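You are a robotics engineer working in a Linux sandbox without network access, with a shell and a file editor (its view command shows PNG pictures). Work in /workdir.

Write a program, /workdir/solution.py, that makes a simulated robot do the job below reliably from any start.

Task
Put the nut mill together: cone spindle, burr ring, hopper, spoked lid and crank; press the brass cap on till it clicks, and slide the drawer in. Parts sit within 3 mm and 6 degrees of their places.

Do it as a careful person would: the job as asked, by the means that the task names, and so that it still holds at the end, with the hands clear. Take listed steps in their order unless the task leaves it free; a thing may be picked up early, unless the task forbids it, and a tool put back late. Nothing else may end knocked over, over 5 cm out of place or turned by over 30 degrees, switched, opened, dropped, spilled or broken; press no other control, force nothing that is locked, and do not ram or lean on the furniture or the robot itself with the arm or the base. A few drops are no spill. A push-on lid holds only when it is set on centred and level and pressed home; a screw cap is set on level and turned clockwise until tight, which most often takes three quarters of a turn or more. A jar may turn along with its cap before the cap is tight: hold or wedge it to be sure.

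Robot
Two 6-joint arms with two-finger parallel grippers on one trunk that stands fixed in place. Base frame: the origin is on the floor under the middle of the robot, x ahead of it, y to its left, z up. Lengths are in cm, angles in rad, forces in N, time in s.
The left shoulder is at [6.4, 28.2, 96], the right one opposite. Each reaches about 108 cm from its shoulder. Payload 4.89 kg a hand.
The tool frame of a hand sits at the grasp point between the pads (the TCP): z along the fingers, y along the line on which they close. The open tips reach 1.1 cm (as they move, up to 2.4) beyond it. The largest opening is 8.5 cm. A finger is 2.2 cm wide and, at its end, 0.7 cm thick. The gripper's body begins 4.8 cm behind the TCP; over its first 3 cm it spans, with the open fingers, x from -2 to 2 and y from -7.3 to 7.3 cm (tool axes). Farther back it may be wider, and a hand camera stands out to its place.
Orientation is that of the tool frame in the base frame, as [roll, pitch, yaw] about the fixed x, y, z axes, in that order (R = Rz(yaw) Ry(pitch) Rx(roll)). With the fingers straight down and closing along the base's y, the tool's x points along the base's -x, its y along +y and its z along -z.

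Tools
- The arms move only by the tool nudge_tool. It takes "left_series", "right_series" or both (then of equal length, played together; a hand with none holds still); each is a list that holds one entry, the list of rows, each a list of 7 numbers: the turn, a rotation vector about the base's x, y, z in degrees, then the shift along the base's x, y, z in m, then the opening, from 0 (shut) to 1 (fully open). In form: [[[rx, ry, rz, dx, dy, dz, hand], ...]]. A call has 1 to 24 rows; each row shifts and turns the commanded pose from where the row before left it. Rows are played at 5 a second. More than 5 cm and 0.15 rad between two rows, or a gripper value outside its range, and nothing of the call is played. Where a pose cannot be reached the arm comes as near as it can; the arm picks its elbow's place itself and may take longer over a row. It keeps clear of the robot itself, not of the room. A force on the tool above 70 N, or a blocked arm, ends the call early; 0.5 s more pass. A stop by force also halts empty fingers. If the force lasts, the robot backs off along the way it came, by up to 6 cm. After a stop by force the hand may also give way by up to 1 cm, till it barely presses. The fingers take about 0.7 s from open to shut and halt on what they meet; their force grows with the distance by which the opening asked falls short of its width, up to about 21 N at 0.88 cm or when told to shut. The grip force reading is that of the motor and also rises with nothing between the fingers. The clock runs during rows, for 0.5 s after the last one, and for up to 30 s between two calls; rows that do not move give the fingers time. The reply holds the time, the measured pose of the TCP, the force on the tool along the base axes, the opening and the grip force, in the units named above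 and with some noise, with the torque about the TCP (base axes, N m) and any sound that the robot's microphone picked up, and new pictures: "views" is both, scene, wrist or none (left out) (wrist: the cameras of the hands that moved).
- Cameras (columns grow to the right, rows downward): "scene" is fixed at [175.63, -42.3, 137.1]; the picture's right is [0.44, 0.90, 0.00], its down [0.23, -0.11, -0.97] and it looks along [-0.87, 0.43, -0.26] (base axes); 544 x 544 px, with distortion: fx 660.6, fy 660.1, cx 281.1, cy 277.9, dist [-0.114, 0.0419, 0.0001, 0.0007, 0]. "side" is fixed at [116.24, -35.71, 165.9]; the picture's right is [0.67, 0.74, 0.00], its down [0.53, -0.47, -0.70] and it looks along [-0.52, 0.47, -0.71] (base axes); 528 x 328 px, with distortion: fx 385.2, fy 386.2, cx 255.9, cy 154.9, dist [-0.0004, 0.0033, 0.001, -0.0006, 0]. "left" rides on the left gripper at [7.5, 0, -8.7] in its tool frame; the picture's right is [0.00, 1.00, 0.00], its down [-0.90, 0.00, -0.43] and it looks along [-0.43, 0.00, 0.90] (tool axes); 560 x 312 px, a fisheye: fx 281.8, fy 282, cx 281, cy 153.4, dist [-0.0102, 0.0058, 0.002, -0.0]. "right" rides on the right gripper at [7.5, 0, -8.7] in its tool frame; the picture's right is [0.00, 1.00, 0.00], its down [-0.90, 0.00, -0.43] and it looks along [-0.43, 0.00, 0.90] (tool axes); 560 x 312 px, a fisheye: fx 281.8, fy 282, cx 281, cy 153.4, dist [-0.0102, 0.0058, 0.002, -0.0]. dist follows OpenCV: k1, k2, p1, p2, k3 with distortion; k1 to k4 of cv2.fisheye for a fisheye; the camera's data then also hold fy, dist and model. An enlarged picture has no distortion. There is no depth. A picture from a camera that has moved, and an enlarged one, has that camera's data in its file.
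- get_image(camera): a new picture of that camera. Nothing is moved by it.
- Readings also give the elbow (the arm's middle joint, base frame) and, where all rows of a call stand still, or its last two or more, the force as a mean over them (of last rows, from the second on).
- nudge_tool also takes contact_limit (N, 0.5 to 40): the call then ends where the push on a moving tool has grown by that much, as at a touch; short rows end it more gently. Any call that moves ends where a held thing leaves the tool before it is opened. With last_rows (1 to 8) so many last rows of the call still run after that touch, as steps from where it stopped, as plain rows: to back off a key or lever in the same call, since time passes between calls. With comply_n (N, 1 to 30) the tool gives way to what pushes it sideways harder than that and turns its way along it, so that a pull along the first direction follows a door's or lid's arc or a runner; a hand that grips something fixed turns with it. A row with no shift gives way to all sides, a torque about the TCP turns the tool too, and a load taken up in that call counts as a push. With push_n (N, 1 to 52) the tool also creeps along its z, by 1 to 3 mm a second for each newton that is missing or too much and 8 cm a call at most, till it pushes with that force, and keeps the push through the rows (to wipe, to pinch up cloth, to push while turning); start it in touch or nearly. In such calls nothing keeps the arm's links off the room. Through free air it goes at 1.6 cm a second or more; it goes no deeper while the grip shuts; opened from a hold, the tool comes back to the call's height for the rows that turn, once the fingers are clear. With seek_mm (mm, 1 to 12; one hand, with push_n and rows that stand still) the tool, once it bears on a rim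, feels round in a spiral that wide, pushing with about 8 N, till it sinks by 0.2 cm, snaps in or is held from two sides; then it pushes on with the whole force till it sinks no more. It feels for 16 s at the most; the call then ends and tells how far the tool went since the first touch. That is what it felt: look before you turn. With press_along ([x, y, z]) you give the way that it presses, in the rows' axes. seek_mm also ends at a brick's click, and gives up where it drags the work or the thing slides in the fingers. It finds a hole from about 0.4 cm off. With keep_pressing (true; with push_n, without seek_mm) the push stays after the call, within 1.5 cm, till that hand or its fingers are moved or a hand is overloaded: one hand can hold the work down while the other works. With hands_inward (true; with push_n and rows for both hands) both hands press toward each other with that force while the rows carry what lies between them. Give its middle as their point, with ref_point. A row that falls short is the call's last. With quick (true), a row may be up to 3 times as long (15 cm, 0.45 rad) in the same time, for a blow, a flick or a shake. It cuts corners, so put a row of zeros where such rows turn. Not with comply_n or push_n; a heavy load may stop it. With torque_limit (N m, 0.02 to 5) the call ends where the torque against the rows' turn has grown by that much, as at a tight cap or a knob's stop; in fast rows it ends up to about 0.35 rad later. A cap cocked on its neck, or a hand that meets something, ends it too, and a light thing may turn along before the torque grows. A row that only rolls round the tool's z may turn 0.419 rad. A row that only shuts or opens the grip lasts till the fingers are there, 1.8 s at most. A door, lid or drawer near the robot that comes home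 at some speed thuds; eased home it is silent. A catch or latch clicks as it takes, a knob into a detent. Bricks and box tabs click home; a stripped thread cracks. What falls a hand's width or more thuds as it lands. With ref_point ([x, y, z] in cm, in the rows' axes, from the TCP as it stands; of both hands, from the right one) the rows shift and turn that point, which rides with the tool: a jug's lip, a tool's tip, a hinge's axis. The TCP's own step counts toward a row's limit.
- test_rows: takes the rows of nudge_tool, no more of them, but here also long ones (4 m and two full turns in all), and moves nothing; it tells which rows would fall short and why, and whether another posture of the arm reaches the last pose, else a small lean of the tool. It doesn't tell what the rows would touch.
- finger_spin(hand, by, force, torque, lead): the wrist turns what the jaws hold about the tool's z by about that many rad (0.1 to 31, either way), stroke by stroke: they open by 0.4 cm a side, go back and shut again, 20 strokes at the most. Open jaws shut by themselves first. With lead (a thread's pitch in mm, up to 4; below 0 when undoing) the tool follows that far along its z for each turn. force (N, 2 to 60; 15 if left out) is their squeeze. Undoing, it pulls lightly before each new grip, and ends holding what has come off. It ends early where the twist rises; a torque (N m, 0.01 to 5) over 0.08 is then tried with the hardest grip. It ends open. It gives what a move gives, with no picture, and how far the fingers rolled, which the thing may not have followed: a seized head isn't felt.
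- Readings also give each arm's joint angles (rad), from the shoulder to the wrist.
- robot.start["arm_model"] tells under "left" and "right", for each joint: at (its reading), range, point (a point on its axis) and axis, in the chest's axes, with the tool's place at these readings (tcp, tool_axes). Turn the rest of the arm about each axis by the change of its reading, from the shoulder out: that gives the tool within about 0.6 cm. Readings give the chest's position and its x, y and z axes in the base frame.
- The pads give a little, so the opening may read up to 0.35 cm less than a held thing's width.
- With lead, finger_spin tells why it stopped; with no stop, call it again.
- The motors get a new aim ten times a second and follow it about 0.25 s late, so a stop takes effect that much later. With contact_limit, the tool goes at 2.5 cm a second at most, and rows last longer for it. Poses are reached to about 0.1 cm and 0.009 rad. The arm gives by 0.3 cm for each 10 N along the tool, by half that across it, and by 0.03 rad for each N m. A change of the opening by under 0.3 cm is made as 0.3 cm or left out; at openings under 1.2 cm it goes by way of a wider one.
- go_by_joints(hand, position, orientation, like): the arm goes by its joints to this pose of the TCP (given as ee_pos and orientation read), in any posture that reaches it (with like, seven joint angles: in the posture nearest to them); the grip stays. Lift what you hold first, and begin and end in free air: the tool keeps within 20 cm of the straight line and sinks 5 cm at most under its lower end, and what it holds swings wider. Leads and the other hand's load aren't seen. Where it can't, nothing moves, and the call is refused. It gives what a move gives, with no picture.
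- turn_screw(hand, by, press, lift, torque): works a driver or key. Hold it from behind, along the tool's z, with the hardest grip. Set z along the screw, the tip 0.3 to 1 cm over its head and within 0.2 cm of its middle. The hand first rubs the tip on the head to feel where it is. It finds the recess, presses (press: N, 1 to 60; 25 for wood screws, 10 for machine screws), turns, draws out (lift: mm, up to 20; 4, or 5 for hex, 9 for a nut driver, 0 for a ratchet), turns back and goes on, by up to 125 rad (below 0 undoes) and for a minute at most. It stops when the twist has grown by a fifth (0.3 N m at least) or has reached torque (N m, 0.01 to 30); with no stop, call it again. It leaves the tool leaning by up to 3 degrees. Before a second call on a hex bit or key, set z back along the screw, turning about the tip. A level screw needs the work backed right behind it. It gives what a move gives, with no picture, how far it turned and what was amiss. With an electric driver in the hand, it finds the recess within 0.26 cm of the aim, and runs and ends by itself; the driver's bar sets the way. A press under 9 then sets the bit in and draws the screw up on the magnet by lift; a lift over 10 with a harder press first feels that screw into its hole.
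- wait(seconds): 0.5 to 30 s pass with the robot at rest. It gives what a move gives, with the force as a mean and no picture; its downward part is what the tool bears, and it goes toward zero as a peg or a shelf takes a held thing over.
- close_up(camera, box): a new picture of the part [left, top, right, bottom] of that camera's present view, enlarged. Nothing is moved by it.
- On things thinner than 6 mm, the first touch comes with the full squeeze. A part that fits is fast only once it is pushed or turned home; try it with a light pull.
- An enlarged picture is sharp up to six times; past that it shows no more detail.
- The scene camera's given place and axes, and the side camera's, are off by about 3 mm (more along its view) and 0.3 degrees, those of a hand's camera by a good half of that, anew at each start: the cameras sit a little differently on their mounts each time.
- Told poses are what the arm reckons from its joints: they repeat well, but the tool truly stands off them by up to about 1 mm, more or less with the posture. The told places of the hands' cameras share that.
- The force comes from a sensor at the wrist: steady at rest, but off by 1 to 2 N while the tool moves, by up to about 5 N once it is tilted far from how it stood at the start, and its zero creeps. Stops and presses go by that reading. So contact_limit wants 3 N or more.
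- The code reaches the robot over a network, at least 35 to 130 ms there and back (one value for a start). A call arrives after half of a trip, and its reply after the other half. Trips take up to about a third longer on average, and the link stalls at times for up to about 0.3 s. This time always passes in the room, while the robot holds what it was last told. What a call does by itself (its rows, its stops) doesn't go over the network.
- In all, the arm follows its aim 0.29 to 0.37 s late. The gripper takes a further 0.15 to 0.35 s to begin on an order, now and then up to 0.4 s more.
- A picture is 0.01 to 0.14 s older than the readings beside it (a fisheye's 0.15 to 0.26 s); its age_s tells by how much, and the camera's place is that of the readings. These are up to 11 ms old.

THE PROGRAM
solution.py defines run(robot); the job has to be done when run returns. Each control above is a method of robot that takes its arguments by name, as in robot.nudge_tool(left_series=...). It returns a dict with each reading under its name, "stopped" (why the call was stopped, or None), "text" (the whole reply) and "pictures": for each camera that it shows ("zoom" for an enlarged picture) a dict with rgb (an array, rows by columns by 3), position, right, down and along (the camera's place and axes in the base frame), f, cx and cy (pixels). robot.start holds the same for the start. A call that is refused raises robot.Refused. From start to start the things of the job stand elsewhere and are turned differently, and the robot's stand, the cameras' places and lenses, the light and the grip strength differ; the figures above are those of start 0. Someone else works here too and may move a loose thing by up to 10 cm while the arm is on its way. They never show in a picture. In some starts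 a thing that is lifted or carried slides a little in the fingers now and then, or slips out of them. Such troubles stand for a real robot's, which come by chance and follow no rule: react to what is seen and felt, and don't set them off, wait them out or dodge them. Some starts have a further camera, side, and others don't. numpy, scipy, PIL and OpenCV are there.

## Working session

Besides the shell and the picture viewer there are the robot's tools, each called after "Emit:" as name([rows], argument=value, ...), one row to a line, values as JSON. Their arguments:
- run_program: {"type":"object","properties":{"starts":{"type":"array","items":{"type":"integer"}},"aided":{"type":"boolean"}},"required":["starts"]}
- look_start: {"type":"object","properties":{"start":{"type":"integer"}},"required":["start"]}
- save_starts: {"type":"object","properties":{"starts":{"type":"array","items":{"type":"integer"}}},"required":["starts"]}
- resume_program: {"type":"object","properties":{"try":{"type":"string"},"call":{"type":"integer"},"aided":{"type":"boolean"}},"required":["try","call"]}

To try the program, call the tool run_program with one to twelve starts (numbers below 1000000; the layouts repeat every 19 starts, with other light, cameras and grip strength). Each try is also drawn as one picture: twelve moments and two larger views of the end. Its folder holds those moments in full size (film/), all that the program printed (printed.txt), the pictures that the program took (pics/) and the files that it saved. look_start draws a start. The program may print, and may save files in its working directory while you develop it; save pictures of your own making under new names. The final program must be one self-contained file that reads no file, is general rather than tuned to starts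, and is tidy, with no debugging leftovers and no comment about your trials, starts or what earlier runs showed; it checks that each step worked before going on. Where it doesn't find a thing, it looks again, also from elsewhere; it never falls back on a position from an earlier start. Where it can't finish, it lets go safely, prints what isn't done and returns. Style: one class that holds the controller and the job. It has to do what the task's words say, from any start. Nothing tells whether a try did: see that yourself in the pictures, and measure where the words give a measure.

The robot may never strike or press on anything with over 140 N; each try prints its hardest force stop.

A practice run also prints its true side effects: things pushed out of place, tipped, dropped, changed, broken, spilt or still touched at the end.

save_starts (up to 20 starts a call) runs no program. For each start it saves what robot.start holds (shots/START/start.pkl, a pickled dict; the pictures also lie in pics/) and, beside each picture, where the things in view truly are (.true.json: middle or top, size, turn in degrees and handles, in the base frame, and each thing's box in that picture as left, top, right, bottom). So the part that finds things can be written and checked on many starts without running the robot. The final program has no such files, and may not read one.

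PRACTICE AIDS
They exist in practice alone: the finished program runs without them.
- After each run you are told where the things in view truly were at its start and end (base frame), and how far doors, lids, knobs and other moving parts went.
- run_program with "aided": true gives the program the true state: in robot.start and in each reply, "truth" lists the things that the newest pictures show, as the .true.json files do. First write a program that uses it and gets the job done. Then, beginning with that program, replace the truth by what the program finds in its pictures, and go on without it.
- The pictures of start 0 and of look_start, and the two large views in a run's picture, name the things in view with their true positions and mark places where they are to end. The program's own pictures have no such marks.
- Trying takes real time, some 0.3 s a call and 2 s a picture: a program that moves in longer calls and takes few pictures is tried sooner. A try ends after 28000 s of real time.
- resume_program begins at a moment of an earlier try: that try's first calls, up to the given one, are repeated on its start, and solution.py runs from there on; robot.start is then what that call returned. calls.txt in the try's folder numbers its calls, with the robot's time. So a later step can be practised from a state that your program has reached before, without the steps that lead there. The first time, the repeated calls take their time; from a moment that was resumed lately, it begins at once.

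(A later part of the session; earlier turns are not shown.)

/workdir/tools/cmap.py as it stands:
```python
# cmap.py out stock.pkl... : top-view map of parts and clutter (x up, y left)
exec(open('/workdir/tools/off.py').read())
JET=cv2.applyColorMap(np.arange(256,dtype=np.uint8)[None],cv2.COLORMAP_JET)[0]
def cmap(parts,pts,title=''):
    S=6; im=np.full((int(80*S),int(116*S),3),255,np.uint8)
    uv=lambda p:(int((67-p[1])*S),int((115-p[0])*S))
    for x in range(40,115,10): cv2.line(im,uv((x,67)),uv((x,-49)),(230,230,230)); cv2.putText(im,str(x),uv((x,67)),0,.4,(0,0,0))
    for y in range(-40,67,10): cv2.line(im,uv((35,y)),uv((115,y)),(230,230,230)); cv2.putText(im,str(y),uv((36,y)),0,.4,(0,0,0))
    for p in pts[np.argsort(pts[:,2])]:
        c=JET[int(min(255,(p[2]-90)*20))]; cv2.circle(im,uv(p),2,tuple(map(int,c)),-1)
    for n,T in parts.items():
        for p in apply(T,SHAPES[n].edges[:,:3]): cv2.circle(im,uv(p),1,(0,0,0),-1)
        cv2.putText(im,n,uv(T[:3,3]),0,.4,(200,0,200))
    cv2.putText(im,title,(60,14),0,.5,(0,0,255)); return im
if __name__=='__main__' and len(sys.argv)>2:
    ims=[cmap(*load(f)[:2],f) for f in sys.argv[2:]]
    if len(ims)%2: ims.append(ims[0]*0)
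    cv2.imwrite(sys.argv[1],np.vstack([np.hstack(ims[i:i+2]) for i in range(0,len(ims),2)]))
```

```bash
cd /workdir; sed -n 680,970p src/d_job.py; cat dev/trace.py dev/drop.py /tmp/cfg.py
```

```text
        return cost

    def choose_stand(self):
        """A plan to drag the case a little so that every part can be brought to it, the drawer
        too. None if it stands well enough as it is."""
        case = self.parts["case"]
        loose = [name for name in self.parts if name != "case"]
        steps = [name for name in SEATS if lean(self.parts[name]) < 30][::-1]
        walls = np.vstack([square(6.4, 0.7), square(6.1, 4), square(6.1, 8)])[:, :3]
        room = min(self.room_around(apply(case, walls), loose).min() - 0.2, 1.5)
        shifts = [(0, 0, 0)] + [*compass(2.5, 45), *compass(4.5, 45)]
        changes = sorted(((by, yaw) for by in shifts for yaw in range(-170, 180, 10)),
                         key=lambda c: np.linalg.norm(c[0]) + 0.3 * c[0][0] + abs(c[1]) / 10)
        options = []
        for change in changes:
            by, yaw = change
            way = [shift(*t * np.array(by)) @ case @ turn(z=t * yaw) for t in np.linspace(1, 0, 7)]
            stays = change is changes[0]
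            lane = self.room_around(apply(way[0], DRAWER_LANE), {"block"} & set(loose)).min()
            if lane < (0.7 if stays else 1.5):
                continue
            if min(self.room_around(apply(pose, walls), loose).min() for pose in way) < room:
                continue
            plan = None if stays else self.plan("case", GRIPS["case"], way[:1])
            cost = 0.0 if stays else plan.cost
            if cost <= RISK_ALLOWED:
                cost = self.foresee({"case": way[0]}, steps)
                options.append((cost, plan))
            if cost <= RISK_ALLOWED - (0 if stays else 1.5):
                break
        return min(options, key=lambda option: option[0], default=(0, None))[1]

    def drag_case(self, plan):
        """The case lags behind the hand as it turns, so it is measured on the way."""
        self.grasp("case", plan)
        with self.noting_setbacks():
            for _ in range(3):
                goal = plan.goal @ inverse(self.in_hand)
                self.play([*straight(self.hand, self.aim, goal, 0.3, 2.0), goal])
                pose = self.measure("case", self.view_of("case"), (0.5, 0.5, 0.1, 0, 0, 8))
                self.in_hand = inverse(self.tool()) @ pose
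                if np.linalg.norm(turn_between(pose, plan.goal)) < 1.5:
                    break
        self.held = "case"
        self.let_go()
        self.parts["case"] = upright(self.parts["case"])
        self.sight_case()

    def lookout(self, name, tool, back):
        """The tool's pose at the seat, drawn out and back to see past its load."""
        seat = SEATS[name]
        out = self.parts["case"][:3, :3] @ (seat.clear * seat.way + (1 - seat.way[2]) * np.r_[2, 0, 3])
        return shift(*(out - back * np.cross(UP, tool[:3, 1]) * seat.way[2])) @ tool

    def best_lookout(self, name, tool):
        guide, balls = SEATS[name].guide, hand_balls(self.finger_gap())
        marks = apply(self.parts[guide], SHAPES[guide].edges[:, :3])
        marks = marks[marks[:, 2] > marks[:, 2].max() - 2.5]
        options = []
        for back in range(2, 11):
            stand = self.lookout(name, tool, back)
            load, fingers = (SHAPES[name], stand @ self.in_hand), carried(stand[None], balls[:-7])[0]
            eye = (stand @ CAMERA)[:3, 3]
            seen = [unhidden(marks + 0.5 * way, eye, [load], fingers) for way in np.eye(3) - 0.5]
            cost = self.risk(self.hand, stand[None], balls, self.bodies(name))[0]
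            options.append((cost + 0.1 * back - 3 * np.mean(seen), back, stand))
        return min(options)[2]

    def way_in(self, name, tool):
        seat = SEATS[name]
        out = self.parts["case"][:3, :3] @ seat.way
        tools = [shift(*out * d) @ tool for d in np.linspace(0, seat.clear, 4)]
        return tools + [self.lookout(name, tool, 6)]

    def goals(self, name):
        """The poses in which the part is seated."""
        seat, base = SEATS[name], self.parts["case"].copy()
        if seat.guide == "spindle":
            top = apply(self.parts["spindle"], (0, 0, 12.8))
            base = shift(*top[:2], base[2, 3]) @ turn(z=bearing(self.parts["spindle"][:3, 0]))
        elif seat.guide == "ring":
            base[:2, 3] = apply(self.parts["ring"], (0, 0, 2.4))[:2]
        return [base @ seat.place @ turn(z=yaw) for yaw in seat.yaws]

    def plan_mount(self, name):
        """The crank has to point where it leaves room for the last steps."""
        goals, later = self.goals(name), 0.0
        if name == "crank":
            steps = [step for step in ("drawer", "cap") if step in self.parts]
            later = np.clip([[self.foresee({name: goal}, steps) - 3] for goal in goals], 0, 50)
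        grip = LYING_SPINDLE if name == "spindle" and lean(self.parts[name]) > 30 else GRIPS[name]
        return self.plan(name, grip, goals, lambda tool: self.way_in(name, tool), later)

    def plan_push(self):
        return self.plan("drawer", ASTRIDE_KNOB, [self.parts["case"] @ shift(x=-1.3) @ DRAWER_HOME])

    def sight_spindle(self):
        """Measures the spindle's top, which has some play and may have turned."""
        view = self.zoom(apply(self.parts["spindle"] @ shift(z=12.9), compass(1.4, 45)))
        for spread in (0.2, 0.06):
            top = self.parts["spindle"] @ shift(z=12.4)
            self.sight_mill("spindle", view, (spread, spread, 0.03, 0.3, 0.3, 90 * spread), top)

    def line_up(self, name, goal):
        """Holds the load next to its seat and measures both. Returns the pose that seats it."""
        guide = SEATS[name].guide
        for _ in range(3):
            self.travel(self.best_lookout(name, goal @ inverse(self.in_hand)))
            self.measure_load()
            if guide == "spindle":
                self.sight_spindle()
            else:
                self.sight_case()
            if guide == "ring":
                self.sight_mill("ring", self.view_of("ring"), (0.06, 0.06, 0.02, 0, 0, 1))
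            balls = hand_balls(self.finger_gap()) - [0, 0, 0, 0.3]
            others, options = self.bodies(name), []
            for pose in self.goals(name):
                way = np.array(self.way_in(name, pose @ inverse(self.in_hand))[:-1])
                swing = np.linalg.norm(turn_between(self.parts[name], pose))
                options.append((self.risk(self.hand, way, balls, others).max() + swing / 10, swing, pose))
            cost, swing, goal = min(options, key=lambda option: option[0])
            if np.isfinite(cost) and swing < 12:
                return goal
        raise Setback(f"the {name} cannot be lined up with its seat")

    def make_ready(self, name):
        """The plan to mount a part, which is first set down anew if it lies badly."""
        for _ in range(4):
            plan = self.plan_mount(name)
            lying = lean(self.parts[name]) > 30
            if name == "spindle" and not lying:
                break
            if plan.cost <= RISK_ALLOWED and (name == "spindle" or not lying):
                break
            other = self.plan_relay(name)
            if other.cost + 3 > plan.cost and not lying:
                break
            self.relay(name, other)
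        else:
            raise Setback(f"the {name} cannot be turned upright")
        return plan

    def mount(self, name):
        """Takes the part, lines it up with its seat, eases it in and lets go."""
        seat, plan = SEATS[name], self.make_ready(name)
        self.pick_up(name, plan)
        goal = self.line_up(name, plan.goal)
        out = self.parts["case"][:3, :3] @ seat.way
        self.heard = ""
        try:
            for height in (seat.clear, seat.depth + 0.7, seat.depth + 0.4):
                self.ease(shift(*out * height) @ goal @ inverse(self.in_hand))
            if not self.insert(goal, out, 2.0 if name == "drawer" else 0.35):
                raise Setback(f"the {name} does not go in")
        except Setback:
            if self.held:
                self.feel(shift(*out * seat.clear) @ goal @ inverse(self.in_hand), 0.5, 10)
            raise
        if name == "cap":
            self.press()
            with self.noting_setbacks():
                self.centre_top()
        self.let_go()

    def clicked(self):
        return "snap" in self.heard or "click" in self.heard

    def press(self):
        for force in (10, 15, 22, 30):
            if not self.clicked():
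                self.play([self.aim] * 8, push_n=force, press_along=[0, 0, -1])
        self.move(shift(z=0.25) @ self.aim, 0.1)

    def centre_top(self):
        """The crank's weight leans the spindle to the end of its play, so the cap is drawn a
        little past the mill's axis, to the other side."""
        self.measure_load()
        self.sight_case()
        wanted = self.parts["case"][:2, 3] - 0.28 * self.parts["crank"][:2, 0]
        self.feel(shift(*wanted - self.parts["cap"][:2, 3]) @ self.aim, 0.05)

    def press_cap_home(self):
        """Presses on the cap's top with the shut fingers."""
        self.reach("cap", self.plan("cap", ON_THE_CAP, [self.parts["cap"]]))
        self.feel(shift(z=-1.5) @ self.aim)
        self.press()
        self.withdraw()

    def inspect(self, name, spread):
        """Measures the case and then a part on it, along the case's axes."""
        self.sight_case()
        frame = shift(*self.parts[name][:3, 3]) @ turn(z=bearing(self.parts["case"][:3, 0]))
        self.parts[name] = self.measure(name, self.view_of(name), spread, frame)

    def off_place(self, name, place):
        return inverse(self.parts["case"] @ place) @ self.parts[name]

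    def seated(self, name):
        """Whether the part was last seen in its seat. The cap and the drawer have yet to go home."""
        off = self.off_place(name, SEATS[name].place)
        slack = {"cap": (0.5, 0.5, 1.0), "drawer": (5.0, 0.5, 0.5)}.get(name, (0.45, 0.45, 0.3))
        return (np.abs(off[:3, 3]) < slack).all() and lean(off) < 8

    def install(self, name):
        """Mounts a part until it is seen to sit in its place."""
        for _ in range(3):
            if not self.seated(name):
                self.mount(name)
                if name != "drawer":
                    self.inspect(name, (0.15, 0.15, 0.12, 1.5, 1.5, 2))
                if name == "lid":
                    self.sight_spindle()
        if not self.seated(name):
            raise Setback(f"the {name} does not sit in its place")
        if name == "cap" and not self.clicked():
            self.press_cap_home()
        self.mounted.append(name)

    def shut_drawer(self):
        """Pushes on the drawer's front, with a fingertip on either side of its knob."""
        for force in (6, 10, 15):
            self.reach("drawer", self.plan_push())
            home, out = self.parts["case"] @ DRAWER_HOME, self.parts["case"][:3, 0]
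            left = (self.parts["drawer"] - home)[:3, 3] @ out
            self.feel(shift(*out * -(left + 2.2)) @ self.aim, 0.12, force)
            tips = apply(self.tool(), [(x, 0, tip_reach(self.finger_gap())) for x in (-1, 1)])
            left = apply(inverse(home @ DRAWER_KNOB), tips)[:, 2].min()
            self.parts["drawer"] = shift(*out * left) @ home
            self.move(shift(*out * 0.8) @ self.aim, 0.4)
            self.withdraw()
            self.inspect("drawer", (0.1, 0.05, 0.02, 0, 0, 0.5))
            if self.off_place("drawer", DRAWER_HOME)[0, 3] < 0.2:
                self.drawer_shut = True
                return
        raise Setback("the drawer does not shut")

    def work(self):
        """Takes stock and does the steps that are left."""
        self.take_stock()
        if not self.mounted:
            self.find_front()
            for _ in range(3):
                plan = self.choose_stand()
                if plan is None:
                    break
                self.drag_case(plan)
        for name in SEATS:
            if name not in self.mounted:
                self.install(name)
        self.shut_drawer()

    def recover(self):
        """Puts the load back where it was taken from, or draws the empty hand up."""
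        if self.held:
            self.put_down(self.taken_from)
        else:
            self.feel(shift(z=5) @ self.aim, 0.5, 10)

    @contextmanager
    def noting_setbacks(self):
        try:
            yield
        except (Setback, self.robot.Refused) as setback:
            print(f"Setback: {setback}.")

    def assemble(self):
        for _ in range(SETBACKS_ALLOWED):
            with self.noting_setbacks():
                self.work()
                break
            for _ in range(3):
                with self.noting_setbacks():
                    self.recover()
                    break
        with self.noting_setbacks():
            self.park()
        if not self.drawer_shut:
            left = [f"mounting the {name}" for name in SEATS if name not in self.mounted]
            print("Not done:", ", ".join(left + ["shutting the drawer"]))


def run(robot):
    MillAssembler(robot).assemble()


import pickle, time, traceback
np.set_printoptions(precision=2, suppress=True, linewidth=170)
NAMES={'nut mill case':'case','cone spindle':'spindle','burr ring':'ring','hopper':'hopper','spoked lid':'lid','crank':'crank','mill drawer':'drawer','brass cap':'cap','spindle block':'block'}
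def topose(n,t):
    T=turn(z=t['yaw']-(90 if n in('case','drawer','ring') else 0));T[:3,3]=t['centre'];T[2,3]=t['foot_top_z'][0]
    if n=='crank':T[:3,3]-=4.05*T[:3,0]
    if n=='drawer':T[:3,3]-=1.85*T[:3,0]
    return T
def desc(p): return f"{p[:3,3]} yaw {bearing(p[:3,0]):.1f} lean {lean(p):.1f}"
_fit=fit; LOG=dict(n=0,who=None,on=False)
def fit(model,pose,views,spread,frame=None,bodies=()):
    r=_fit(model,pose,views,spread,frame,bodies)
    name=next((n for n in SHAPES if SHAPES[n] is model),'other')
    if 'mute' in LOG: LOG['mute'].append(views)
    elif len(views)==5: print(f'   far {name} {r.support:.2f}')
    else:
        LOG['n']+=1
        print(f"   fit{LOG['n']:03d} {name} sup {r.support:.2f} {desc(r.pose)} d {r.pose[:3,3]-pose[:3,3]} r {turn_between(pose,r.pose)}")
        vs=[dict(camera=v.camera,focal=v.focal,centre=v.centre,balls=v.balls,jpg=cv2.imencode('.jpg',np.clip(np.exp(v.light)-20,0,255).astype(np.uint8))[1] if not hasattr(LOG['who'],'raw') else LOG['who'].raw[id(v.light)]) for v in views]
        pickle.dump(dict(name=name,pose=pose,views=vs,spread=spread,frame=frame,bodies=[(next((n for n in SHAPES if SHAPES[n] is m),'other'),p) for m,p in bodies],out=r.pose,support=r.support,tool=LOG['who'].tool(),opening=LOG['who'].readings[LOG['who'].hand+'_opening']),open(f"fit{LOG['n']:03d}.pkl",'wb'))
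    return r
def pack(vs): return [dict(camera=v.camera,focal=v.focal,centre=v.centre,balls=v.balls,jpg=LOG['who'].raw[id(v.light)]) for v in vs]
_make_view=make_view
def make_view(picture,camera,balls):
    v=_make_view(picture,camera,balls); LOG['who'].raw[id(v.light)]=cv2.imencode('.png',picture['rgb'])[1]; return v
class Traced(MillAssembler):
    def __init__(s,robot):
        super().__init__(robot); LOG['who']=s; s.raw={}; s.truth={}; s.note(robot.start)
    def note(s,rep):
        tr=rep.get('truth')
        if tr:
            for t in (tr['things'] if isinstance(tr,dict) else tr):
                if t['name'] in NAMES: s.truth[NAMES[t['name']]]=topose(NAMES[t['name']],t)
    def play(s,tools,**o):
        h0=s.heard; held=s.held
        try: r=super().play(tools,**o)
        except Setback:
            p=s.tool()@s.in_hand; print(f"!SLIP {held} at {desc(p)} case {s.parts['case'][:2,3] if 'case' in s.parts else ''} heard {s.heard[len(h0):]}"); raise
        L=s.readings; h=s.hand
        if r or 'push_n' in o: print(f"   t{L['time']:.0f} {list(o.values())} stop={r and r[8:].replace('the force on the tool changed by as much as was asked','touch').split(';')[0]} p {s.tool()[:3,3]} off {s.tool()[:3,3]-tools[-1][:3,3]} F {L[h+'_contact_force']} T {L[h+'_wrist_torque']} op {L[h+'_opening']}")
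        if r and 'short' in r: print('!SHORT',L['text'][:300].replace('\n',' '),L[h+'_joint angles'],'aim',tools[-1][:3,3],'head',bearing(s.tool()[:3,1])+90,'tilt',np.degrees(np.arcsin(s.tool()[2,0])))
        if s.heard!=h0: print('   >> heard',s.heard)
        return r
    def route(s,goal):
        r=super().route(goal); c,g=s.strain(r)
        if g.min()<0.6: print(f"   ROUTE gap {g.min():.1f} at row {g.argmin()}/{len(r)} held {s.held}")
        return r
    def reach(s,name,p):
        T=s.parts[name]@p.hold; G=p.goal@p.hold
        print(f"PLAN {name} t{s.readings['time']:.0f} {p.hand} head {bearing(T[:3,1])+90:.0f}->{bearing(G[:3,1])+90:.0f} tilt {np.degrees(np.arcsin(T[2,0])):.0f}->{np.degrees(np.arcsin(G[2,0])):.0f} cost {p.cost:.1f} goal {desc(p.goal)}")
        super().reach(name,p)
    def inspect(s,name,spread):
        super().inspect(name,spread); o=s.off_place(name,DRAWER_HOME if name=='drawer' else SEATS[name].place); print('SEAT',name,o[:3,3],round(lean(o),1))
    def examine(s,name,guess):
        LOG['mute']=[]; r=super().examine(name,guess); got=LOG.pop('mute')
        if got:
            s.ne=getattr(s,'ne',0)+1; pickle.dump(dict(name=name,guess=guess,parts=dict(s.parts),out=r.pose,support=r.support,views=pack(got[0])),open(f'exam{s.ne}.pkl','wb'))
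        print('EXAM',getattr(s,'ne',0),name,'guess',desc(guess),'-> %.2f'%r.support,desc(r.pose)); return r
    def survey(s):
        vs=super().survey(); s.ns=getattr(s,'ns',0)+1
        pickle.dump([dict(camera=v.camera,focal=v.focal,centre=v.centre,balls=v.balls,jpg=s.raw[id(v.light)]) for v in vs],open(f'survey{s.ns}.pkl','wb')); return vs
    def take_stock(s):
        t=time.process_time()
        try: super().take_stock()
        finally: s.after_stock(t)
    def after_stock(s,t):
        print('STOCK cpu',round(time.process_time()-t,1),'t',s.readings['time'],{h:e[:3,3] for h,e in s.camera_error.items()})
        for n,p in s.parts.items(): print('  ',n,desc(p))
        pickle.dump((s.parts,s.clutter.data,s.camera_error,s.mounted,s.work_area),open(f'stock{s.ns}.pkl','wb'))
SETBACKS_ALLOWED=4
import builtins
FULL=open('log.txt','w'); BRIEF=[]
def print(*a):
    l=' '.join(map(str,a)); FULL.write(l+'\n'); FULL.flush()
    if l.startswith(('Setback','Not done','Traceback','!')): builtins.print(f"t{LOG['who'].readings['time']:.0f}",l)
def run(robot):
    try: Traced(robot).assemble()
    except Exception: print('Traceback '+traceback.format_exc()[-900:])
# induced drops: the fingers open during a carry
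import random
_travel=Traced.travel
def dtravel(s,goal):
    if not hasattr(s,'rng'):
        s.rng=random.Random(int(abs(s.robot.start['left_ee_pos'][0]*1000))+DROPSEED); s.todrop=set(s.rng.sample(DROPS,min(len(DROPS),NDROPS)))
    if s.held in s.todrop:
        s.todrop.discard(s.held); r=s.route(goal)
        mill=s.parts['case'][:2,3]; far=[i for i in range(len(r)) if np.linalg.norm(apply(r[i]@s.in_hand,middle_of(SHAPES[s.held]))[:2]-mill)>DROPFAR]
        i=s.rng.choice(far) if far else 0
        s.play([*r[:i+1],r[i]])
        if DROPTILT:
            c=shift(*apply(s.aim@s.in_hand,middle_of(SHAPES[s.held])))
            s.move(shift(z=2)@c@turn(*s.aim[:3,1]*DROPTILT*s.rng.choice((-1,1)))@inverse(c)@s.aim)
        n,s.held=s.held,None; s.set_fingers(s.finger_gap()+1.2); s.held=n; s.set_fingers(0.0)
    _travel(s,goal)
Traced.travel=dtravel
SETBACKS_ALLOWED=8
DROPS=['spindle','crank']; NDROPS=2; DROPSEED=0; DROPFAR=10; DROPTILT=0
```

```bash
cd /workdir; cat tools/all.py | head -80; ls runs/024_start36 runs/024_start33 | head -80; grep -v "far \|fit[0-9]" runs/024_start36/log.txt | head -80
```

```text
# everything for offline work: exec this
exec(open('/workdir/tools/cmap.py').read().split("if __name__")[0])
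def unpack(vs): return [make_view(dict(rgb=cv2.imdecode(v['jpg'],1),f=v['focal'],cx=v['centre'][0],cy=v['centre'][1]),v['camera'],v['balls']) for v in vs]
def views_of(f): return unpack(load(f))
runs/024_start33:
calls.txt
exam1.pkl
exam10.pkl
exam11.pkl
exam12.pkl
exam13.pkl
exam14.pkl
exam15.pkl
exam16.pkl
exam17.pkl
exam18.pkl
exam19.pkl
exam2.pkl
exam20.pkl
exam21.pkl
exam22.pkl
exam23.pkl
exam24.pkl
exam25.pkl
exam26.pkl
exam27.pkl
exam28.pkl
exam3.pkl
exam4.pkl
exam5.pkl
exam6.pkl
exam7.pkl
exam8.pkl
exam9.pkl
film
film.png
fit001.pkl
fit002.pkl
fit003.pkl
fit004.pkl
fit005.pkl
fit006.pkl
fit007.pkl
fit008.pkl
fit009.pkl
fit010.pkl
log.txt
pics
printed.txt
solution.py
stock1.pkl
stock2.pkl
stock3.pkl
stock4.pkl
stock5.pkl
stock6.pkl
stock7.pkl
stock8.pkl
survey1.pkl
survey2.pkl
survey3.pkl
survey4.pkl
survey5.pkl
survey6.pkl
survey7.pkl
survey8.pkl

runs/024_start36:
calls.txt
exam1.pkl
exam10.pkl
exam11.pkl
exam12.pkl
exam13.pkl
exam14.pkl
exam15.pkl
exam16.pkl
exam17.pkl
exam18.pkl
exam19.pkl
exam2.pkl
exam3.pkl
exam4.pkl
exam5.pkl
STOCK cpu 53.9 t 88.3 {'left': array([ 0.17,  0.14, -0.1 ]), 'right': array([-0.06, -0.04, -0.03])}
   case [77.88 17.6  90.  ] yaw 79.8 lean 0.0
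   hopper [74.55  2.13 90.  ] yaw 0.0 lean 0.0
   lid [60.68 -6.52 90.  ] yaw 104.8 lean 0.0
   drawer [62.05 25.08 90.  ] yaw 85.5 lean 0.0
   crank [80.68 42.54 90.  ] yaw 151.8 lean 0.0
   block [83.4  31.52 90.  ] yaw 3.5 lean 0.0
   ring [ 80.07 -10.34  90.  ] yaw 78.9 lean 0.0
   cap [64.89 45.03 90.  ] yaw 0.0 lean 0.0
   spindle [83.4  31.52 90.5 ] yaw 3.5 lean 0.0
PLAN case t122 left head 170->190 tilt -0->-0 cost 0.9 goal [75.33 17.67 90.03] yaw 100.1 lean 0.0
PLAN spindle t172 left head 63->70 tilt 25->25 cost 0.8 goal [75.31 17.79 95.07] yaw 10.1 lean 0.0
!SLIP spindle at [77.57 29.56 95.28] yaw 7.1 lean 0.1 case [75.31 17.79] heard 
Setback: the spindle slipped out of the fingers.
EXAM 1 spindle guess [ 88.73 -13.27  91.9 ] yaw -85.1 lean 96.8 -> 0.45 [ 88.59 -13.47  91.79] yaw -83.8 lean 95.9
EXAM 2 spindle guess [99.37 -2.85 91.9 ] yaw 74.8 lean 96.8 -> 0.32 [96.91 -1.09 91.89] yaw 83.9 lean 95.9
EXAM 3 spindle guess [96.86  1.77 91.9 ] yaw 90.3 lean 96.8 -> 0.37 [ 96.88 -11.43  91.83] yaw -100.7 lean 95.0
EXAM 4 spindle guess [98.31 -8.67 91.9 ] yaw -70.9 lean 96.8 -> 0.33 [96.71  3.87 91.68] yaw 81.0 lean 92.9
STOCK cpu 245.8 t 472.2 {'left': array([ 0.17,  0.14, -0.1 ]), 'right': array([-0.06, -0.04, -0.03])}
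   case [75.42 17.72 90.  ] yaw 100.0 lean 0.0
   hopper [74.55  2.11 90.  ] yaw 0.0 lean 0.0
   lid [60.69 -6.53 90.  ] yaw 104.7 lean 0.0
   drawer [62.06 25.07 90.  ] yaw 85.6 lean 0.0
   crank [80.69 42.55 90.  ] yaw 151.9 lean 0.0
   block [83.39 31.52 90.  ] yaw 3.6 lean 0.0
   ring [ 80.09 -10.35  90.  ] yaw 79.0 lean 0.0
   cap [64.89 45.01 90.  ] yaw 0.0 lean 0.0
Setback: the spindle is not to be seen.
EXAM 5 spindle guess [ 88.69 -13.22  91.9 ] yaw -85.1 lean 96.8 -> 0.47 [ 88.55 -13.26  91.77] yaw -80.9 lean 96.9
EXAM 6 spindle guess [96.82  1.77 91.9 ] yaw 90.4 lean 96.8 -> 0.39 [ 96.8  -11.44  91.86] yaw -105.6 lean 95.1
EXAM 7 spindle guess [99.36 -2.81 91.9 ] yaw 74.4 lean 96.8 -> 0.37 [93.82 -2.95 91.93] yaw 116.3 lean 97.2
EXAM 8 spindle guess [98.23 -8.78 91.9 ] yaw -72.0 lean 96.8 -> 0.33 [ 96.42 -10.89  91.9 ] yaw -84.1 lean 95.5
STOCK cpu 247.1 t 751.0 {'left': array([ 0.17,  0.14, -0.1 ]), 'right': array([-0.06, -0.04, -0.03])}
   case [75.43 17.72 90.  ] yaw 100.0 lean 0.0
   hopper [74.55  2.11 90.  ] yaw 0.0 lean 0.0
   lid [60.7  -6.53 90.  ] yaw 104.6 lean 0.0
   drawer [62.05 25.06 90.  ] yaw 85.6 lean 0.0
   crank [80.68 42.53 90.  ] yaw 151.9 lean 0.0
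   block [83.4  31.51 90.  ] yaw 3.5 lean 0.0
   ring [ 80.07 -10.34  90.  ] yaw 78.8 lean 0.0
   cap [64.88 45.01 90.  ] yaw 0.0 lean 0.0
Setback: the spindle is not to be seen.
EXAM 9 spindle guess [76.26 29.38 91.9 ] yaw 33.7 lean 96.8 -> 0.69 [76.19 29.53 92.03] yaw 36.5 lean 96.9
EXAM 10 spindle guess [ 88.73 -13.25  91.9 ] yaw -84.9 lean 96.8 -> 0.45 [ 88.59 -13.33  91.74] yaw -83.2 lean 96.4
EXAM 11 spindle guess [96.86  1.77 91.9 ] yaw 90.1 lean 96.8 -> 0.40 [96.94  1.6  92.22] yaw 80.1 lean 97.9
EXAM 12 spindle guess [98.21 -8.76 91.9 ] yaw -72.4 lean 96.8 -> 0.34 [94.94  4.16 92.02] yaw 92.4 lean 97.8
STOCK cpu 244.3 t 1032.9 {'left': array([ 0.17,  0.14, -0.1 ]), 'right': array([-0.06, -0.04, -0.03])}
   case [75.4 17.7 90. ] yaw 100.1 lean 0.0
   hopper [74.54  2.08 90.  ] yaw 0.0 lean 0.0
   lid [60.7  -6.55 90.  ] yaw 104.9 lean 0.0
   drawer [61.61 25.05 90.  ] yaw 83.0 lean 0.0
   crank [80.68 42.52 90.  ] yaw 151.8 lean 0.0
   block [83.39 31.49 90.  ] yaw 3.5 lean 0.0
   ring [ 80.06 -10.37  90.  ] yaw 79.0 lean 0.0
   cap [64.88 45.01 90.  ] yaw 0.0 lean 0.0
   spindle [76.19 29.53 92.03] yaw 36.5 lean 96.9
PLAN spindle t1065 right head 34->270 tilt -83->-83 cost inf goal [59.43  5.44 91.9 ] yaw -90.0 lean 96.8
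Setback: no hand can take the spindle to its place.
EXAM 13 spindle guess [76.25 29.41 92.03] yaw 36.4 lean 96.9 -> 0.68 [76.18 29.57 91.94] yaw 53.4 lean 96.8
EXAM 14 spindle guess [ 88.74 -13.22  91.9 ] yaw -84.9 lean 96.8 -> 0.47 [ 88.61 -13.33  91.74] yaw -83.8 lean 96.4
EXAM 15 spindle guess [99.39 -2.85 91.9 ] yaw 74.4 lean 96.8 -> 0.34 [97.55 -1.85 92.09] yaw 96.9 lean 97.8
EXAM 16 spindle guess [98.22 -8.75 91.9 ] yaw -72.5 lean 96.8 -> 0.34 [ 96.53 -10.46  92.12] yaw -89.6 lean 98.4
STOCK cpu 237.5 t 1342.7 {'left': array([ 0.17,  0.14, -0.1 ]), 'right': array([-0.06, -0.04, -0.03])}
   case [75.43 17.73 90.  ] yaw 100.0 lean 0.0
   hopper [74.54  2.1  90.  ] yaw 0.0 lean 0.0
   lid [60.69 -6.52 90.  ] yaw 104.4 lean 0.0
   drawer [61.62 25.09 90.  ] yaw 83.0 lean 0.0
   crank [80.69 42.55 90.  ] yaw 151.8 lean 0.0
   block [83.39 31.51 90.  ] yaw 3.6 lean 0.0
   ring [ 80.07 -10.35  90.  ] yaw 78.9 lean 0.0
   cap [64.88 45.02 90.  ] yaw 0.0 lean 0.0
   spindle [76.18 29.57 91.94] yaw 53.4 lean 96.8
PLAN spindle t1377 left head 34->270 tilt -83->-83 cost inf goal [59.44  5.27 91.9 ] yaw -90.0 lean 96.8
Setback: no hand can take the spindle to its place.
EXAM 17 spindle guess [76.25 29.38 91.94] yaw 53.4 lean 96.8 -> 0.77 [76.22 29.33 92.  ] yaw 17.2 lean 96.9
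STOCK cpu 94.7 t 1503.4 {'left': array([ 0.17,  0.14, -0.1 ]), 'right': array([-0.06, -0.04, -0.03])}
   case [75.42 17.71 90.  ] yaw 100.0 lean 0.0
   hopper [74.55  2.12 90.  ] yaw 0.0 lean 0.0
   lid [60.69 -6.52 90.  ] yaw 104.9 lean 0.0
   drawer [61.63 25.05 90.  ] yaw 83.0 lean 0.0
```

```bash
cd /workdir; grep -v "far " runs/024_start32/log.txt | sed -n 1,110p | cut -c1-200
```

```text
   fit001 other sup 0.91 [ 46.67  12.85 119.08] yaw -60.0 lean 154.2 d [0.08 0.18 0.25] r [-0.  0.  0.]
   fit002 other sup 0.90 [ 46.68  12.83 119.13] yaw -60.0 lean 154.2 d [0.09 0.16 0.3 ] r [0. 0. 0.]
   fit003 other sup 0.86 [ 46.68  12.83 119.11] yaw -60.0 lean 154.2 d [0.09 0.16 0.28] r [0. 0. 0.]
   fit004 other sup 0.86 [ 49.93   1.24 118.66] yaw 60.2 lean 154.3 d [-0.09 -0.13 -0.13] r [-0.  0.  0.]
   fit005 other sup 0.87 [ 49.94   1.24 118.65] yaw 60.2 lean 154.3 d [-0.08 -0.13 -0.14] r [-0.  0.  0.]
   fit006 other sup 0.85 [ 49.94   1.25 118.65] yaw 60.2 lean 154.3 d [-0.08 -0.12 -0.14] r [-0.  0. -0.]
STOCK cpu 53.5 t 89.9 {'left': array([-0.04,  0.16,  0.29]), 'right': array([ 0.2 ,  0.01, -0.06])}
   case [63.87  4.79 90.  ] yaw 176.9 lean 0.0
   hopper [ 61.17 -11.66  90.  ] yaw 0.0 lean 0.0
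   lid [ 64.69 -25.87  90.  ] yaw 113.1 lean 0.0
   drawer [49.9  8.4 90. ] yaw 82.3 lean 0.0
   crank [57.66 30.63 90.  ] yaw -106.0 lean 0.0
   block [72.11 17.33 90.  ] yaw 85.0 lean 0.0
   ring [49.23 -7.22 90.  ] yaw 27.5 lean 0.0
   cap [54.68 35.96 90.  ] yaw 0.0 lean 0.0
   spindle [72.11 17.33 90.5 ] yaw 85.0 lean 0.0
   fit007 case sup 0.92 [63.8   4.8  90.04] yaw 177.1 lean 0.0 d [-0.07  0.01  0.04] r [0.   0.   0.22]
PLAN spindle t126 right head 85->87 tilt 25->25 cost 0.8 goal [63.8   4.8  95.17] yaw 87.1 lean 0.0
   fit008 spindle sup 0.97 [71.95 17.3  90.49] yaw 85.1 lean 0.0 d [-0.16 -0.04 -0.01] r [-0.    0.    0.11]
   fit009 spindle sup 0.98 [72.01 17.32 90.48] yaw 85.0 lean 0.0 d [ 0.06  0.02 -0.01] r [-0.    0.   -0.07]
   fit010 spindle sup 0.99 [71.96 17.32 93.55] yaw 85.0 lean 0.1 d [-0.01 -0.01  0.03] r [-0.03 -0.06  0.04]
   fit011 spindle sup 0.85 [ 63.43  -0.15 100.27] yaw 86.7 lean 2.4 d [-0.08 -0.01  0.05] r [-2.59  0.49 -0.29]
   fit012 case sup 0.95 [63.77  4.76 89.99] yaw 177.0 lean 0.0 d [-0.03 -0.04 -0.05] r [-0.   -0.   -0.05]
   t180 [6.0] stop=in row 3 (right hand): touch p [ 63.88   3.92 110.13] off [0.08 0.05 2.08] F [-0.7, 1.6, -1.8] T [-0.14, -0.13, -0.09] op 1.21
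Setback: the hand met something.
   fit013 spindle sup 0.74 [71.84 16.87 93.99] yaw 84.5 lean 8.1 d [-0.15 -0.99  0.05] r [-8.88  0.97 -0.24]
EXAM 1 spindle guess [86.13 16.17 91.9 ] yaw 33.5 lean 96.8 -> 0.72 [85.99 16.25 91.77] yaw 56.3 lean 96.0
EXAM 2 spindle guess [104.    41.48  91.9 ] yaw -89.7 lean 96.8 -> 0.39 [103.84  42.08  91.94] yaw -90.8 lean 96.8
EXAM 3 spindle guess [ 88.12 -23.81  91.9 ] yaw -72.3 lean 96.8 -> 0.36 [ 86.73 -11.5   92.11] yaw 100.6 lean 96.0
EXAM 4 spindle guess [ 84.2  -19.89  91.9 ] yaw 102.0 lean 96.8 -> 0.42 [ 90.66 -27.51  92.44] yaw -11.2 lean 102.1
STOCK cpu 241.9 t 455.3 {'left': array([-0.04,  0.16,  0.29]), 'right': array([ 0.2 ,  0.01, -0.06])}
   case [63.99  3.49 90.  ] yaw 164.8 lean 0.0
   hopper [ 61.17 -11.66  90.  ] yaw 0.0 lean 0.0
   lid [ 64.7  -25.88  90.  ] yaw 113.2 lean 0.0
   drawer [49.88  8.38 90.  ] yaw 82.3 lean 0.0
   crank [57.65 30.63 90.  ] yaw -106.0 lean 0.0
   block [72.11 17.37 90.  ] yaw 85.1 lean 0.0
   ring [49.24 -7.22 90.  ] yaw 27.3 lean 0.0
   cap [54.66 35.95 90.  ] yaw 0.0 lean 0.0
   spindle [85.99 16.25 91.77] yaw 56.3 lean 96.0
   fit014 case sup 0.92 [64.07  3.48 90.03] yaw 164.8 lean 0.0 d [ 0.08 -0.01  0.03] r [0.   0.   0.04]
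PLAN spindle t489 left head 32->29 tilt 30->30 cost 21.2 goal [72.73 23.52 91.88] yaw 53.4 lean 96.0
   ROUTE gap 0.4 at row 23/24 held None
   fit015 spindle sup 0.77 [86.05 16.23 91.82] yaw 56.4 lean 96.0 d [ 0.05 -0.02  0.05] r [-0.    0.    0.13]
   fit016 spindle sup 0.69 [86.08 16.21 91.81] yaw 56.4 lean 96.0 d [ 0.03 -0.02 -0.01] r [ 0.   -0.   -0.08]
   fit017 spindle sup 0.69 [86.08 16.21 91.81] yaw 56.3 lean 96.0 d [ 0.03 -0.02 -0.02] r [ 0.  -0.  -0.1]
   fit018 spindle sup 0.76 [86.15 16.15 94.91] yaw 53.7 lean 96.7 d [ 0.05 -0.06  0.1 ] r [ 0.32 -0.69  0.29]
   fit019 spindle sup 0.77 [72.67 23.58 94.9 ] yaw 52.8 lean 96.4 d [-0.   -0.01  0.09] r [ 0.31 -0.56 -0.02]
   t552 [4.0] stop=in row 20 (left hand): touch p [66.2  20.37 93.09] off [-0.05  0.03  1.99] F [0.0, -0.5, 2.4] T [0.07, 0.05, 0.07] op 1.21
EXAM 5 spindle guess [72.69 23.55 91.94] yaw 51.4 lean 96.7 -> 0.72 [72.81 23.31 91.87] yaw 37.7 lean 96.4
PLAN spindle t570 right head 207->-0 tilt -31->65 cost 3.1 goal [64.07  3.48 95.16] yaw -15.2 lean 0.0
   fit020 spindle sup 0.88 [72.67 23.09 91.93] yaw 37.9 lean 96.4 d [-0.14 -0.23  0.06] r [ 0.  -0.   0.2]
   fit021 spindle sup 0.92 [72.5  23.03 91.89] yaw 37.8 lean 96.4 d [-0.17 -0.06 -0.05] r [ 0.   -0.   -0.11]
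   fit022 spindle sup 0.84 [72.62 22.99 94.85] yaw 35.8 lean 96.4 d [ 0.09 -0.   -0.  ] r [-0.23 -0.14  0.33]
   fit023 spindle sup 0.84 [55.13  3.53 99.72] yaw -15.5 lean 0.6 d [ 0.02  0.11 -0.03] r [ 0.6   0.06 -0.14]
   fit024 case sup 0.91 [63.96  3.47 90.05] yaw 164.9 lean 0.0 d [-0.1  -0.01  0.02] r [0.  0.  0.1]
   t654 [4.0] stop=in row 20 (right hand): touch p [ 61.92   3.4  102.26] off [0.05 0.03 0.24] F [-0.4, -3.4, 1.9] T [0.2, 0.07, 0.57] op 1.21
   fit025 case sup 0.95 [64.01  3.47 90.05] yaw 164.9 lean 0.0 d [ 0.05 -0.   -0.  ] r [-0.   -0.   -0.05]
   fit026 spindle sup 0.88 [64.03  3.46 95.2 ] yaw -15.3 lean 0.1 d [-0.05 -0.03  0.01] r [ 0.11  0.41 -0.16]
SEAT spindle [-0.02  0.    0.02] 0.1
PLAN ring t661 right head 147->105 tilt 35->35 cost 2.0 goal [64.01  3.47 97.35] yaw -15.1 lean 0.0
   fit027 ring sup 0.99 [49.27 -7.35 89.99] yaw 27.4 lean 0.0 d [ 0.03 -0.13 -0.01] r [-0.    0.    0.02]
   fit028 ring sup 0.99 [49.27 -7.35 89.99] yaw 27.4 lean 0.0 d [ 0. -0. -0.] r [-0.  0.  0.]
   fit029 ring sup 0.95 [49.26 -7.35 90.  ] yaw 27.3 lean 0.0 d [-0.01  0.01  0.01] r [-0.    0.   -0.03]
   fit030 ring sup 0.95 [49.26 -7.35 90.  ] yaw 27.3 lean 0.0 d [-0.  0.  0.] r [-0.  0.  0.]
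   fit031 ring sup 0.97 [49.23 -7.44 93.05] yaw 27.6 lean 0.2 d [-0.05 -0.09  0.02] r [-0.04  0.21  0.32]
   fit032 ring sup 0.97 [49.23 -7.44 93.05] yaw 27.7 lean 0.2 d [-0. -0.  0.] r [0.   0.   0.01]
   fit033 ring sup 0.97 [ 66.06  -4.23 109.59] yaw -15.2 lean 0.4 d [ 0.    0.02 -0.  ] r [-0.28 -0.1  -0.06]
   fit034 ring sup 0.97 [ 66.06  -4.23 109.59] yaw -15.2 lean 0.4 d [ 0.  0. -0.] r [ 0. -0. -0.]
   fit035 case sup 0.97 [63.89  3.38 90.01] yaw 164.9 lean 0.0 d [-0.12 -0.09 -0.04] r [ 0. -0. -0.]
   t716 [4.0] stop=in row 19 (right hand): touch p [ 64.13   2.84 100.97] off [0.04 0.02 0.25] F [-1.7, 1.7, 0.2] T [-0.22, -0.21, -0.17] op 5.15
   fit036 case sup 0.99 [63.93  3.44 89.99] yaw 164.9 lean 0.0 d [ 0.04  0.05 -0.03] r [0.   0.   0.02]
   fit037 ring sup 1.00 [63.94  3.39 97.29] yaw -15.1 lean 0.1 d [ 0.01 -0.01 -0.03] r [-0.11 -0.04 -0.02]
   fit038 ring sup 1.00 [63.94  3.39 97.29] yaw -15.1 lean 0.1 d [ 0.  0. -0.] r [-0. -0. -0.]
SEAT ring [-0.02  0.04  0.  ] 0.1
PLAN hopper t722 right head 90->90 tilt 25->25 cost 3.0 goal [63.94  3.4  98.49] yaw -0.1 lean 0.0
   fit039 hopper sup 0.94 [ 61.08 -11.82  90.01] yaw 0.0 lean 0.0 d [-0.09 -0.16  0.01] r [-0.  0. -0.]
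   fit040 hopper sup 0.94 [ 61.16 -11.75  90.02] yaw 0.0 lean 0.0 d [0.08 0.07 0.02] r [-0.  0. -0.]
   fit041 hopper sup 0.93 [ 61.2  -11.61  92.94] yaw -0.4 lean 0.8 d [ 0.06  0.11 -0.06] r [-0.68 -0.33 -0.4 ]
   fit042 hopper sup 0.91 [ 64.03  -6.6  109.44] yaw 0.1 lean 0.5 d [ 0.04  0.01 -0.03] r [ 0.01 -0.45  0.1 ]
   fit043 case sup 0.78 [63.9   3.4  90.03] yaw 164.9 lean 0.0 d [-0.04 -0.03  0.04] r [ 0.    0.   -0.01]
   fit044 ring sup 0.98 [63.9   3.39 97.32] yaw -15.2 lean 0.1 d [-0.    0.03 -0.01] r [-0.   0.  -0.1]
   fit045 ring sup 0.98 [63.9   3.39 97.3 ] yaw -15.2 lean 0.1 d [-0.    0.   -0.01] r [-0.   -0.   -0.01]
   t772 [4.0] stop=in row 19 (right hand): touch p [ 68.78   2.69 105.63] off [ 0.04 -0.01  0.22] F [-1.8, 0.7, 0.8] T [-0.23, -0.26, -0.13] op 0.27
   fit046 case sup 0.96 [63.91  3.42 90.02] yaw 164.9 lean 0.0 d [ 0.02 -0.02  0.02] r [ 0. -0.  0.]
   fit047 hopper sup 0.95 [63.9   3.38 98.51] yaw -0.4 lean 0.1 d [-0.04 -0.03  0.03] r [-0.11 -0.06  0.  ]
SEAT hopper [ 0.01  0.03 -0.01] 0.1
PLAN lid t779 left head 8->15 tilt 25->25 cost 1.2 goal [ 63.9    3.39 103.27] yaw 119.7 lean 0.0
   fit048 lid sup 0.92 [ 64.91 -25.94  90.  ] yaw 113.3 lean 0.0 d [ 0.21 -0.06 -0.  ] r [0.   0.   0.11]
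   fit049 lid sup 0.92 [ 64.93 -25.96  89.99] yaw 113.3 lean 0.0 d [ 0.03 -0.02 -0.01] r [ 0.    0.   -0.03]
   fit050 lid sup 0.93 [ 64.96 -26.01  92.99] yaw 113.3 lean 0.2 d [-0.   -0.03 -0.02] r [0.28 0.08 0.14]
   fit051 lid sup 0.92 [ 57.17   1.53 109.55] yaw 119.6 lean 0.3 d [-0.01 -0.02  0.01] r [-0.06  0.1  -0.06]
   fit052 spindle sup 0.97 [64.11  3.4  95.18] yaw -25.9 lean 0.2 d [ 0.18 -0.01  0.01] r [  0.16   0.24 -10.62]
   fit053 spindle sup 0.95 [64.1   3.4  95.18] yaw -26.2 lean 0.3 d [-0.02  0.01  0.  ] r [ 0.02  0.07 -0.29]
   t842 [4.0] stop=in row 10 (left hand): touch p [ 63.69   3.24 107.22] off [-0.   -0.04  0.25] F [-1.3, 0.2, 1.0] T [0.0, -0.16, -0.01] op 2.5
   fit054 case sup 0.97 [64.11  3.5  89.97] yaw 164.7 lean 0.0 d [-0.03  0.12 -0.06] r [ 0.   -0.   -0.15]
   fit055 lid sup 0.90 [ 64.13   3.37 103.26] yaw 124.0 lean 0.3 d [ 0.02  0.04 -0.01] r [ 0.09 -0.15  0.43]
SEAT lid [-0.06  0.12  0.05] 0.3
   fit056 spindle sup 0.89 [64.13  3.48 95.12] yaw -20.6 lean 0.4 d [ 0.06 -0.05  0.  ] r [ 0.1  -0.08  5.76]
   fit057 spindle sup 0.89 [64.13  3.49 95.12] yaw -20.2 lean 0.4 d [0.01 0.01 0.  ] r [ 0.04 -0.02  0.37]
PLAN crank t849 left head 74->70 tilt 25->25 cost 2.6 goal [ 64.15   3.4  106.02] yaw -110.2 lean 0.0
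   fit058 crank sup 0.89 [57.6  30.74 90.01] yaw -105.9 lean 0.0 d [-0.04  0.11  0.01] r [-0.    0.    0.11]
   fit059 crank sup 0.99 [57.64 30.71 90.02] yaw -105.9 lean 0.0 d [ 0.04 -0.03  0.01] r [ 0.   -0.   -0.04]
   fit060 crank sup 0.98 [57.69 30.7  92.94] yaw -106.3 lean 1.0 d [ 0.04 -0.02 -0.1 ] r [ 0.91  0.09 -0.38]
!SLIP crank at [57.79 25.38 99.09] yaw -107.0 lean 0.6 case [64.16  3.42] heard 
Setback: the crank slipped out of the fingers.
EXAM 6 crank guess [60.3  33.77 90.  ] yaw -106.9 lean 0.0 -> 0.75 [60.29 33.67 90.01] yaw -106.8 lean 1.0
STOCK cpu 159.1 t 1006.4 {'left': array([-0.04,  0.16,  0.29]), 'right': array([ 0.2 ,  0.01, -0.06])}
   spindle [63.97  3.54 95.15] yaw -20.2 lean 0.4
   ring [64.    3.44 97.3 ] yaw -15.4 lean 0.1
```

```bash
cd /workdir; grep -H "!SLIP" runs/0{1[4-9],2[0-3]}_*/log.txt | cut -c1-170; ls runs | wc -l; cat tools/cmap.py; cat tools/off.py
```

```text
runs/018_start16/log.txt:!SLIP ring at [72.01 10.49 93.02] yaw 7.3 lean 0.1 case [87.71 17.49] heard 
runs/018_start7/log.txt:!SLIP drawer at [69.88 -8.54 92.92] yaw 39.4 lean 0.1 case [78.82 14.24] heard 
runs/021_start1/log.txt:!SLIP lid at [ 72.17  -1.21 107.08] yaw 6.8 lean 0.4 case [79.98 14.47] heard thud
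runs/021_start6/log.txt:!SLIP lid at [ 79.85 -16.77 101.78] yaw 3.6 lean 0.4 case [82.43  0.53] heard 
runs/022_start28/log.txt:!SLIP hopper at [ 59.01  -8.79 100.06] yaw 0.1 lean 0.5 case [64.08  2.  ] heard 
runs/022_start29/log.txt:!SLIP lid at [ 60.28   0.8  102.62] yaw 113.6 lean 0.1 case [67.06 12.37] heard 
runs/022_start29/log.txt:!SLIP cap at [49.15 45.83 93.1 ] yaw 0.0 lean 0.0 case [67.01 12.42] heard 
runs/022_start30/log.txt:!SLIP ring at [75.76 -6.32 95.68] yaw 137.8 lean 0.3 case [60.43 -2.96] heard 
runs/023_start37/log.txt:!SLIP drawer at [53.86  0.63 93.03] yaw -132.3 lean 0.3 case [68.29 -3.48] heard 
57
# cmap.py out stock.pkl... : top-view map of parts and clutter (x up, y left)
exec(open('/workdir/tools/off.py').read())
JET=cv2.applyColorMap(np.arange(256,dtype=np.uint8)[None],cv2.COLORMAP_JET)[0]
def cmap(parts,pts,title=''):
    S=6; im=np.full((int(80*S),int(116*S),3),255,np.uint8)
    uv=lambda p:(int((67-p[1])*S),int((115-p[0])*S))
    for x in range(40,115,10): cv2.line(im,uv((x,67)),uv((x,-49)),(230,230,230)); cv2.putText(im,str(x),uv((x,67)),0,.4,(0,0,0))
    for y in range(-40,67,10): cv2.line(im,uv((35,y)),uv((115,y)),(230,230,230)); cv2.putText(im,str(y),uv((36,y)),0,.4,(0,0,0))
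    for p in pts[np.argsort(pts[:,2])]:
        c=JET[int(min(255,(p[2]-90)*20))]; cv2.circle(im,uv(p),2,tuple(map(int,c)),-1)
    for n,T in parts.items():
        for p in apply(T,SHAPES[n].edges[:,:3]): cv2.circle(im,uv(p),1,(0,0,0),-1)
        cv2.putText(im,n,uv(T[:3,3]),0,.4,(200,0,200))
    cv2.putText(im,title,(60,14),0,.5,(0,0,255)); return im
if __name__=='__main__' and len(sys.argv)>2:
    ims=[cmap(*load(f)[:2],f) for f in sys.argv[2:]]
    if len(ims)%2: ims.append(ims[0]*0)
    cv2.imwrite(sys.argv[1],np.vstack([np.hstack(ims[i:i+2]) for i in range(0,len(ims),2)]))
# offline harness: MillAssembler with a dummy robot
exec(open('/workdir/tools/lib.py').read())
exec(open('/workdir/src/d_job.py').read())
class Dummy:
    def __init__(s,i): s.start=load(f'/workdir/shots/{i%19}/start.pkl')
def job(i,stock=None):
    J=MillAssembler(Dummy(i)); J.parts=truth(i)
    if stock:
        p,c,e=load(stock)[:3]; J.parts=p; J.clutter=cKDTree(c)
    return J
def seat(J,name):
    J.parts[name]=J.parts['case']@SEATS[name].place; J.mounted.append(name)
def desc(p): return f"{p[:3,3]} yaw {bearing(p[:3,0]):.1f} lean {lean(p):.1f}"
def area(J): J.work_area=cv2.convexHull(np.float32(np.vstack([apply(p,skin(m))[:,:2] for m,p in J.bodies()])))
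```

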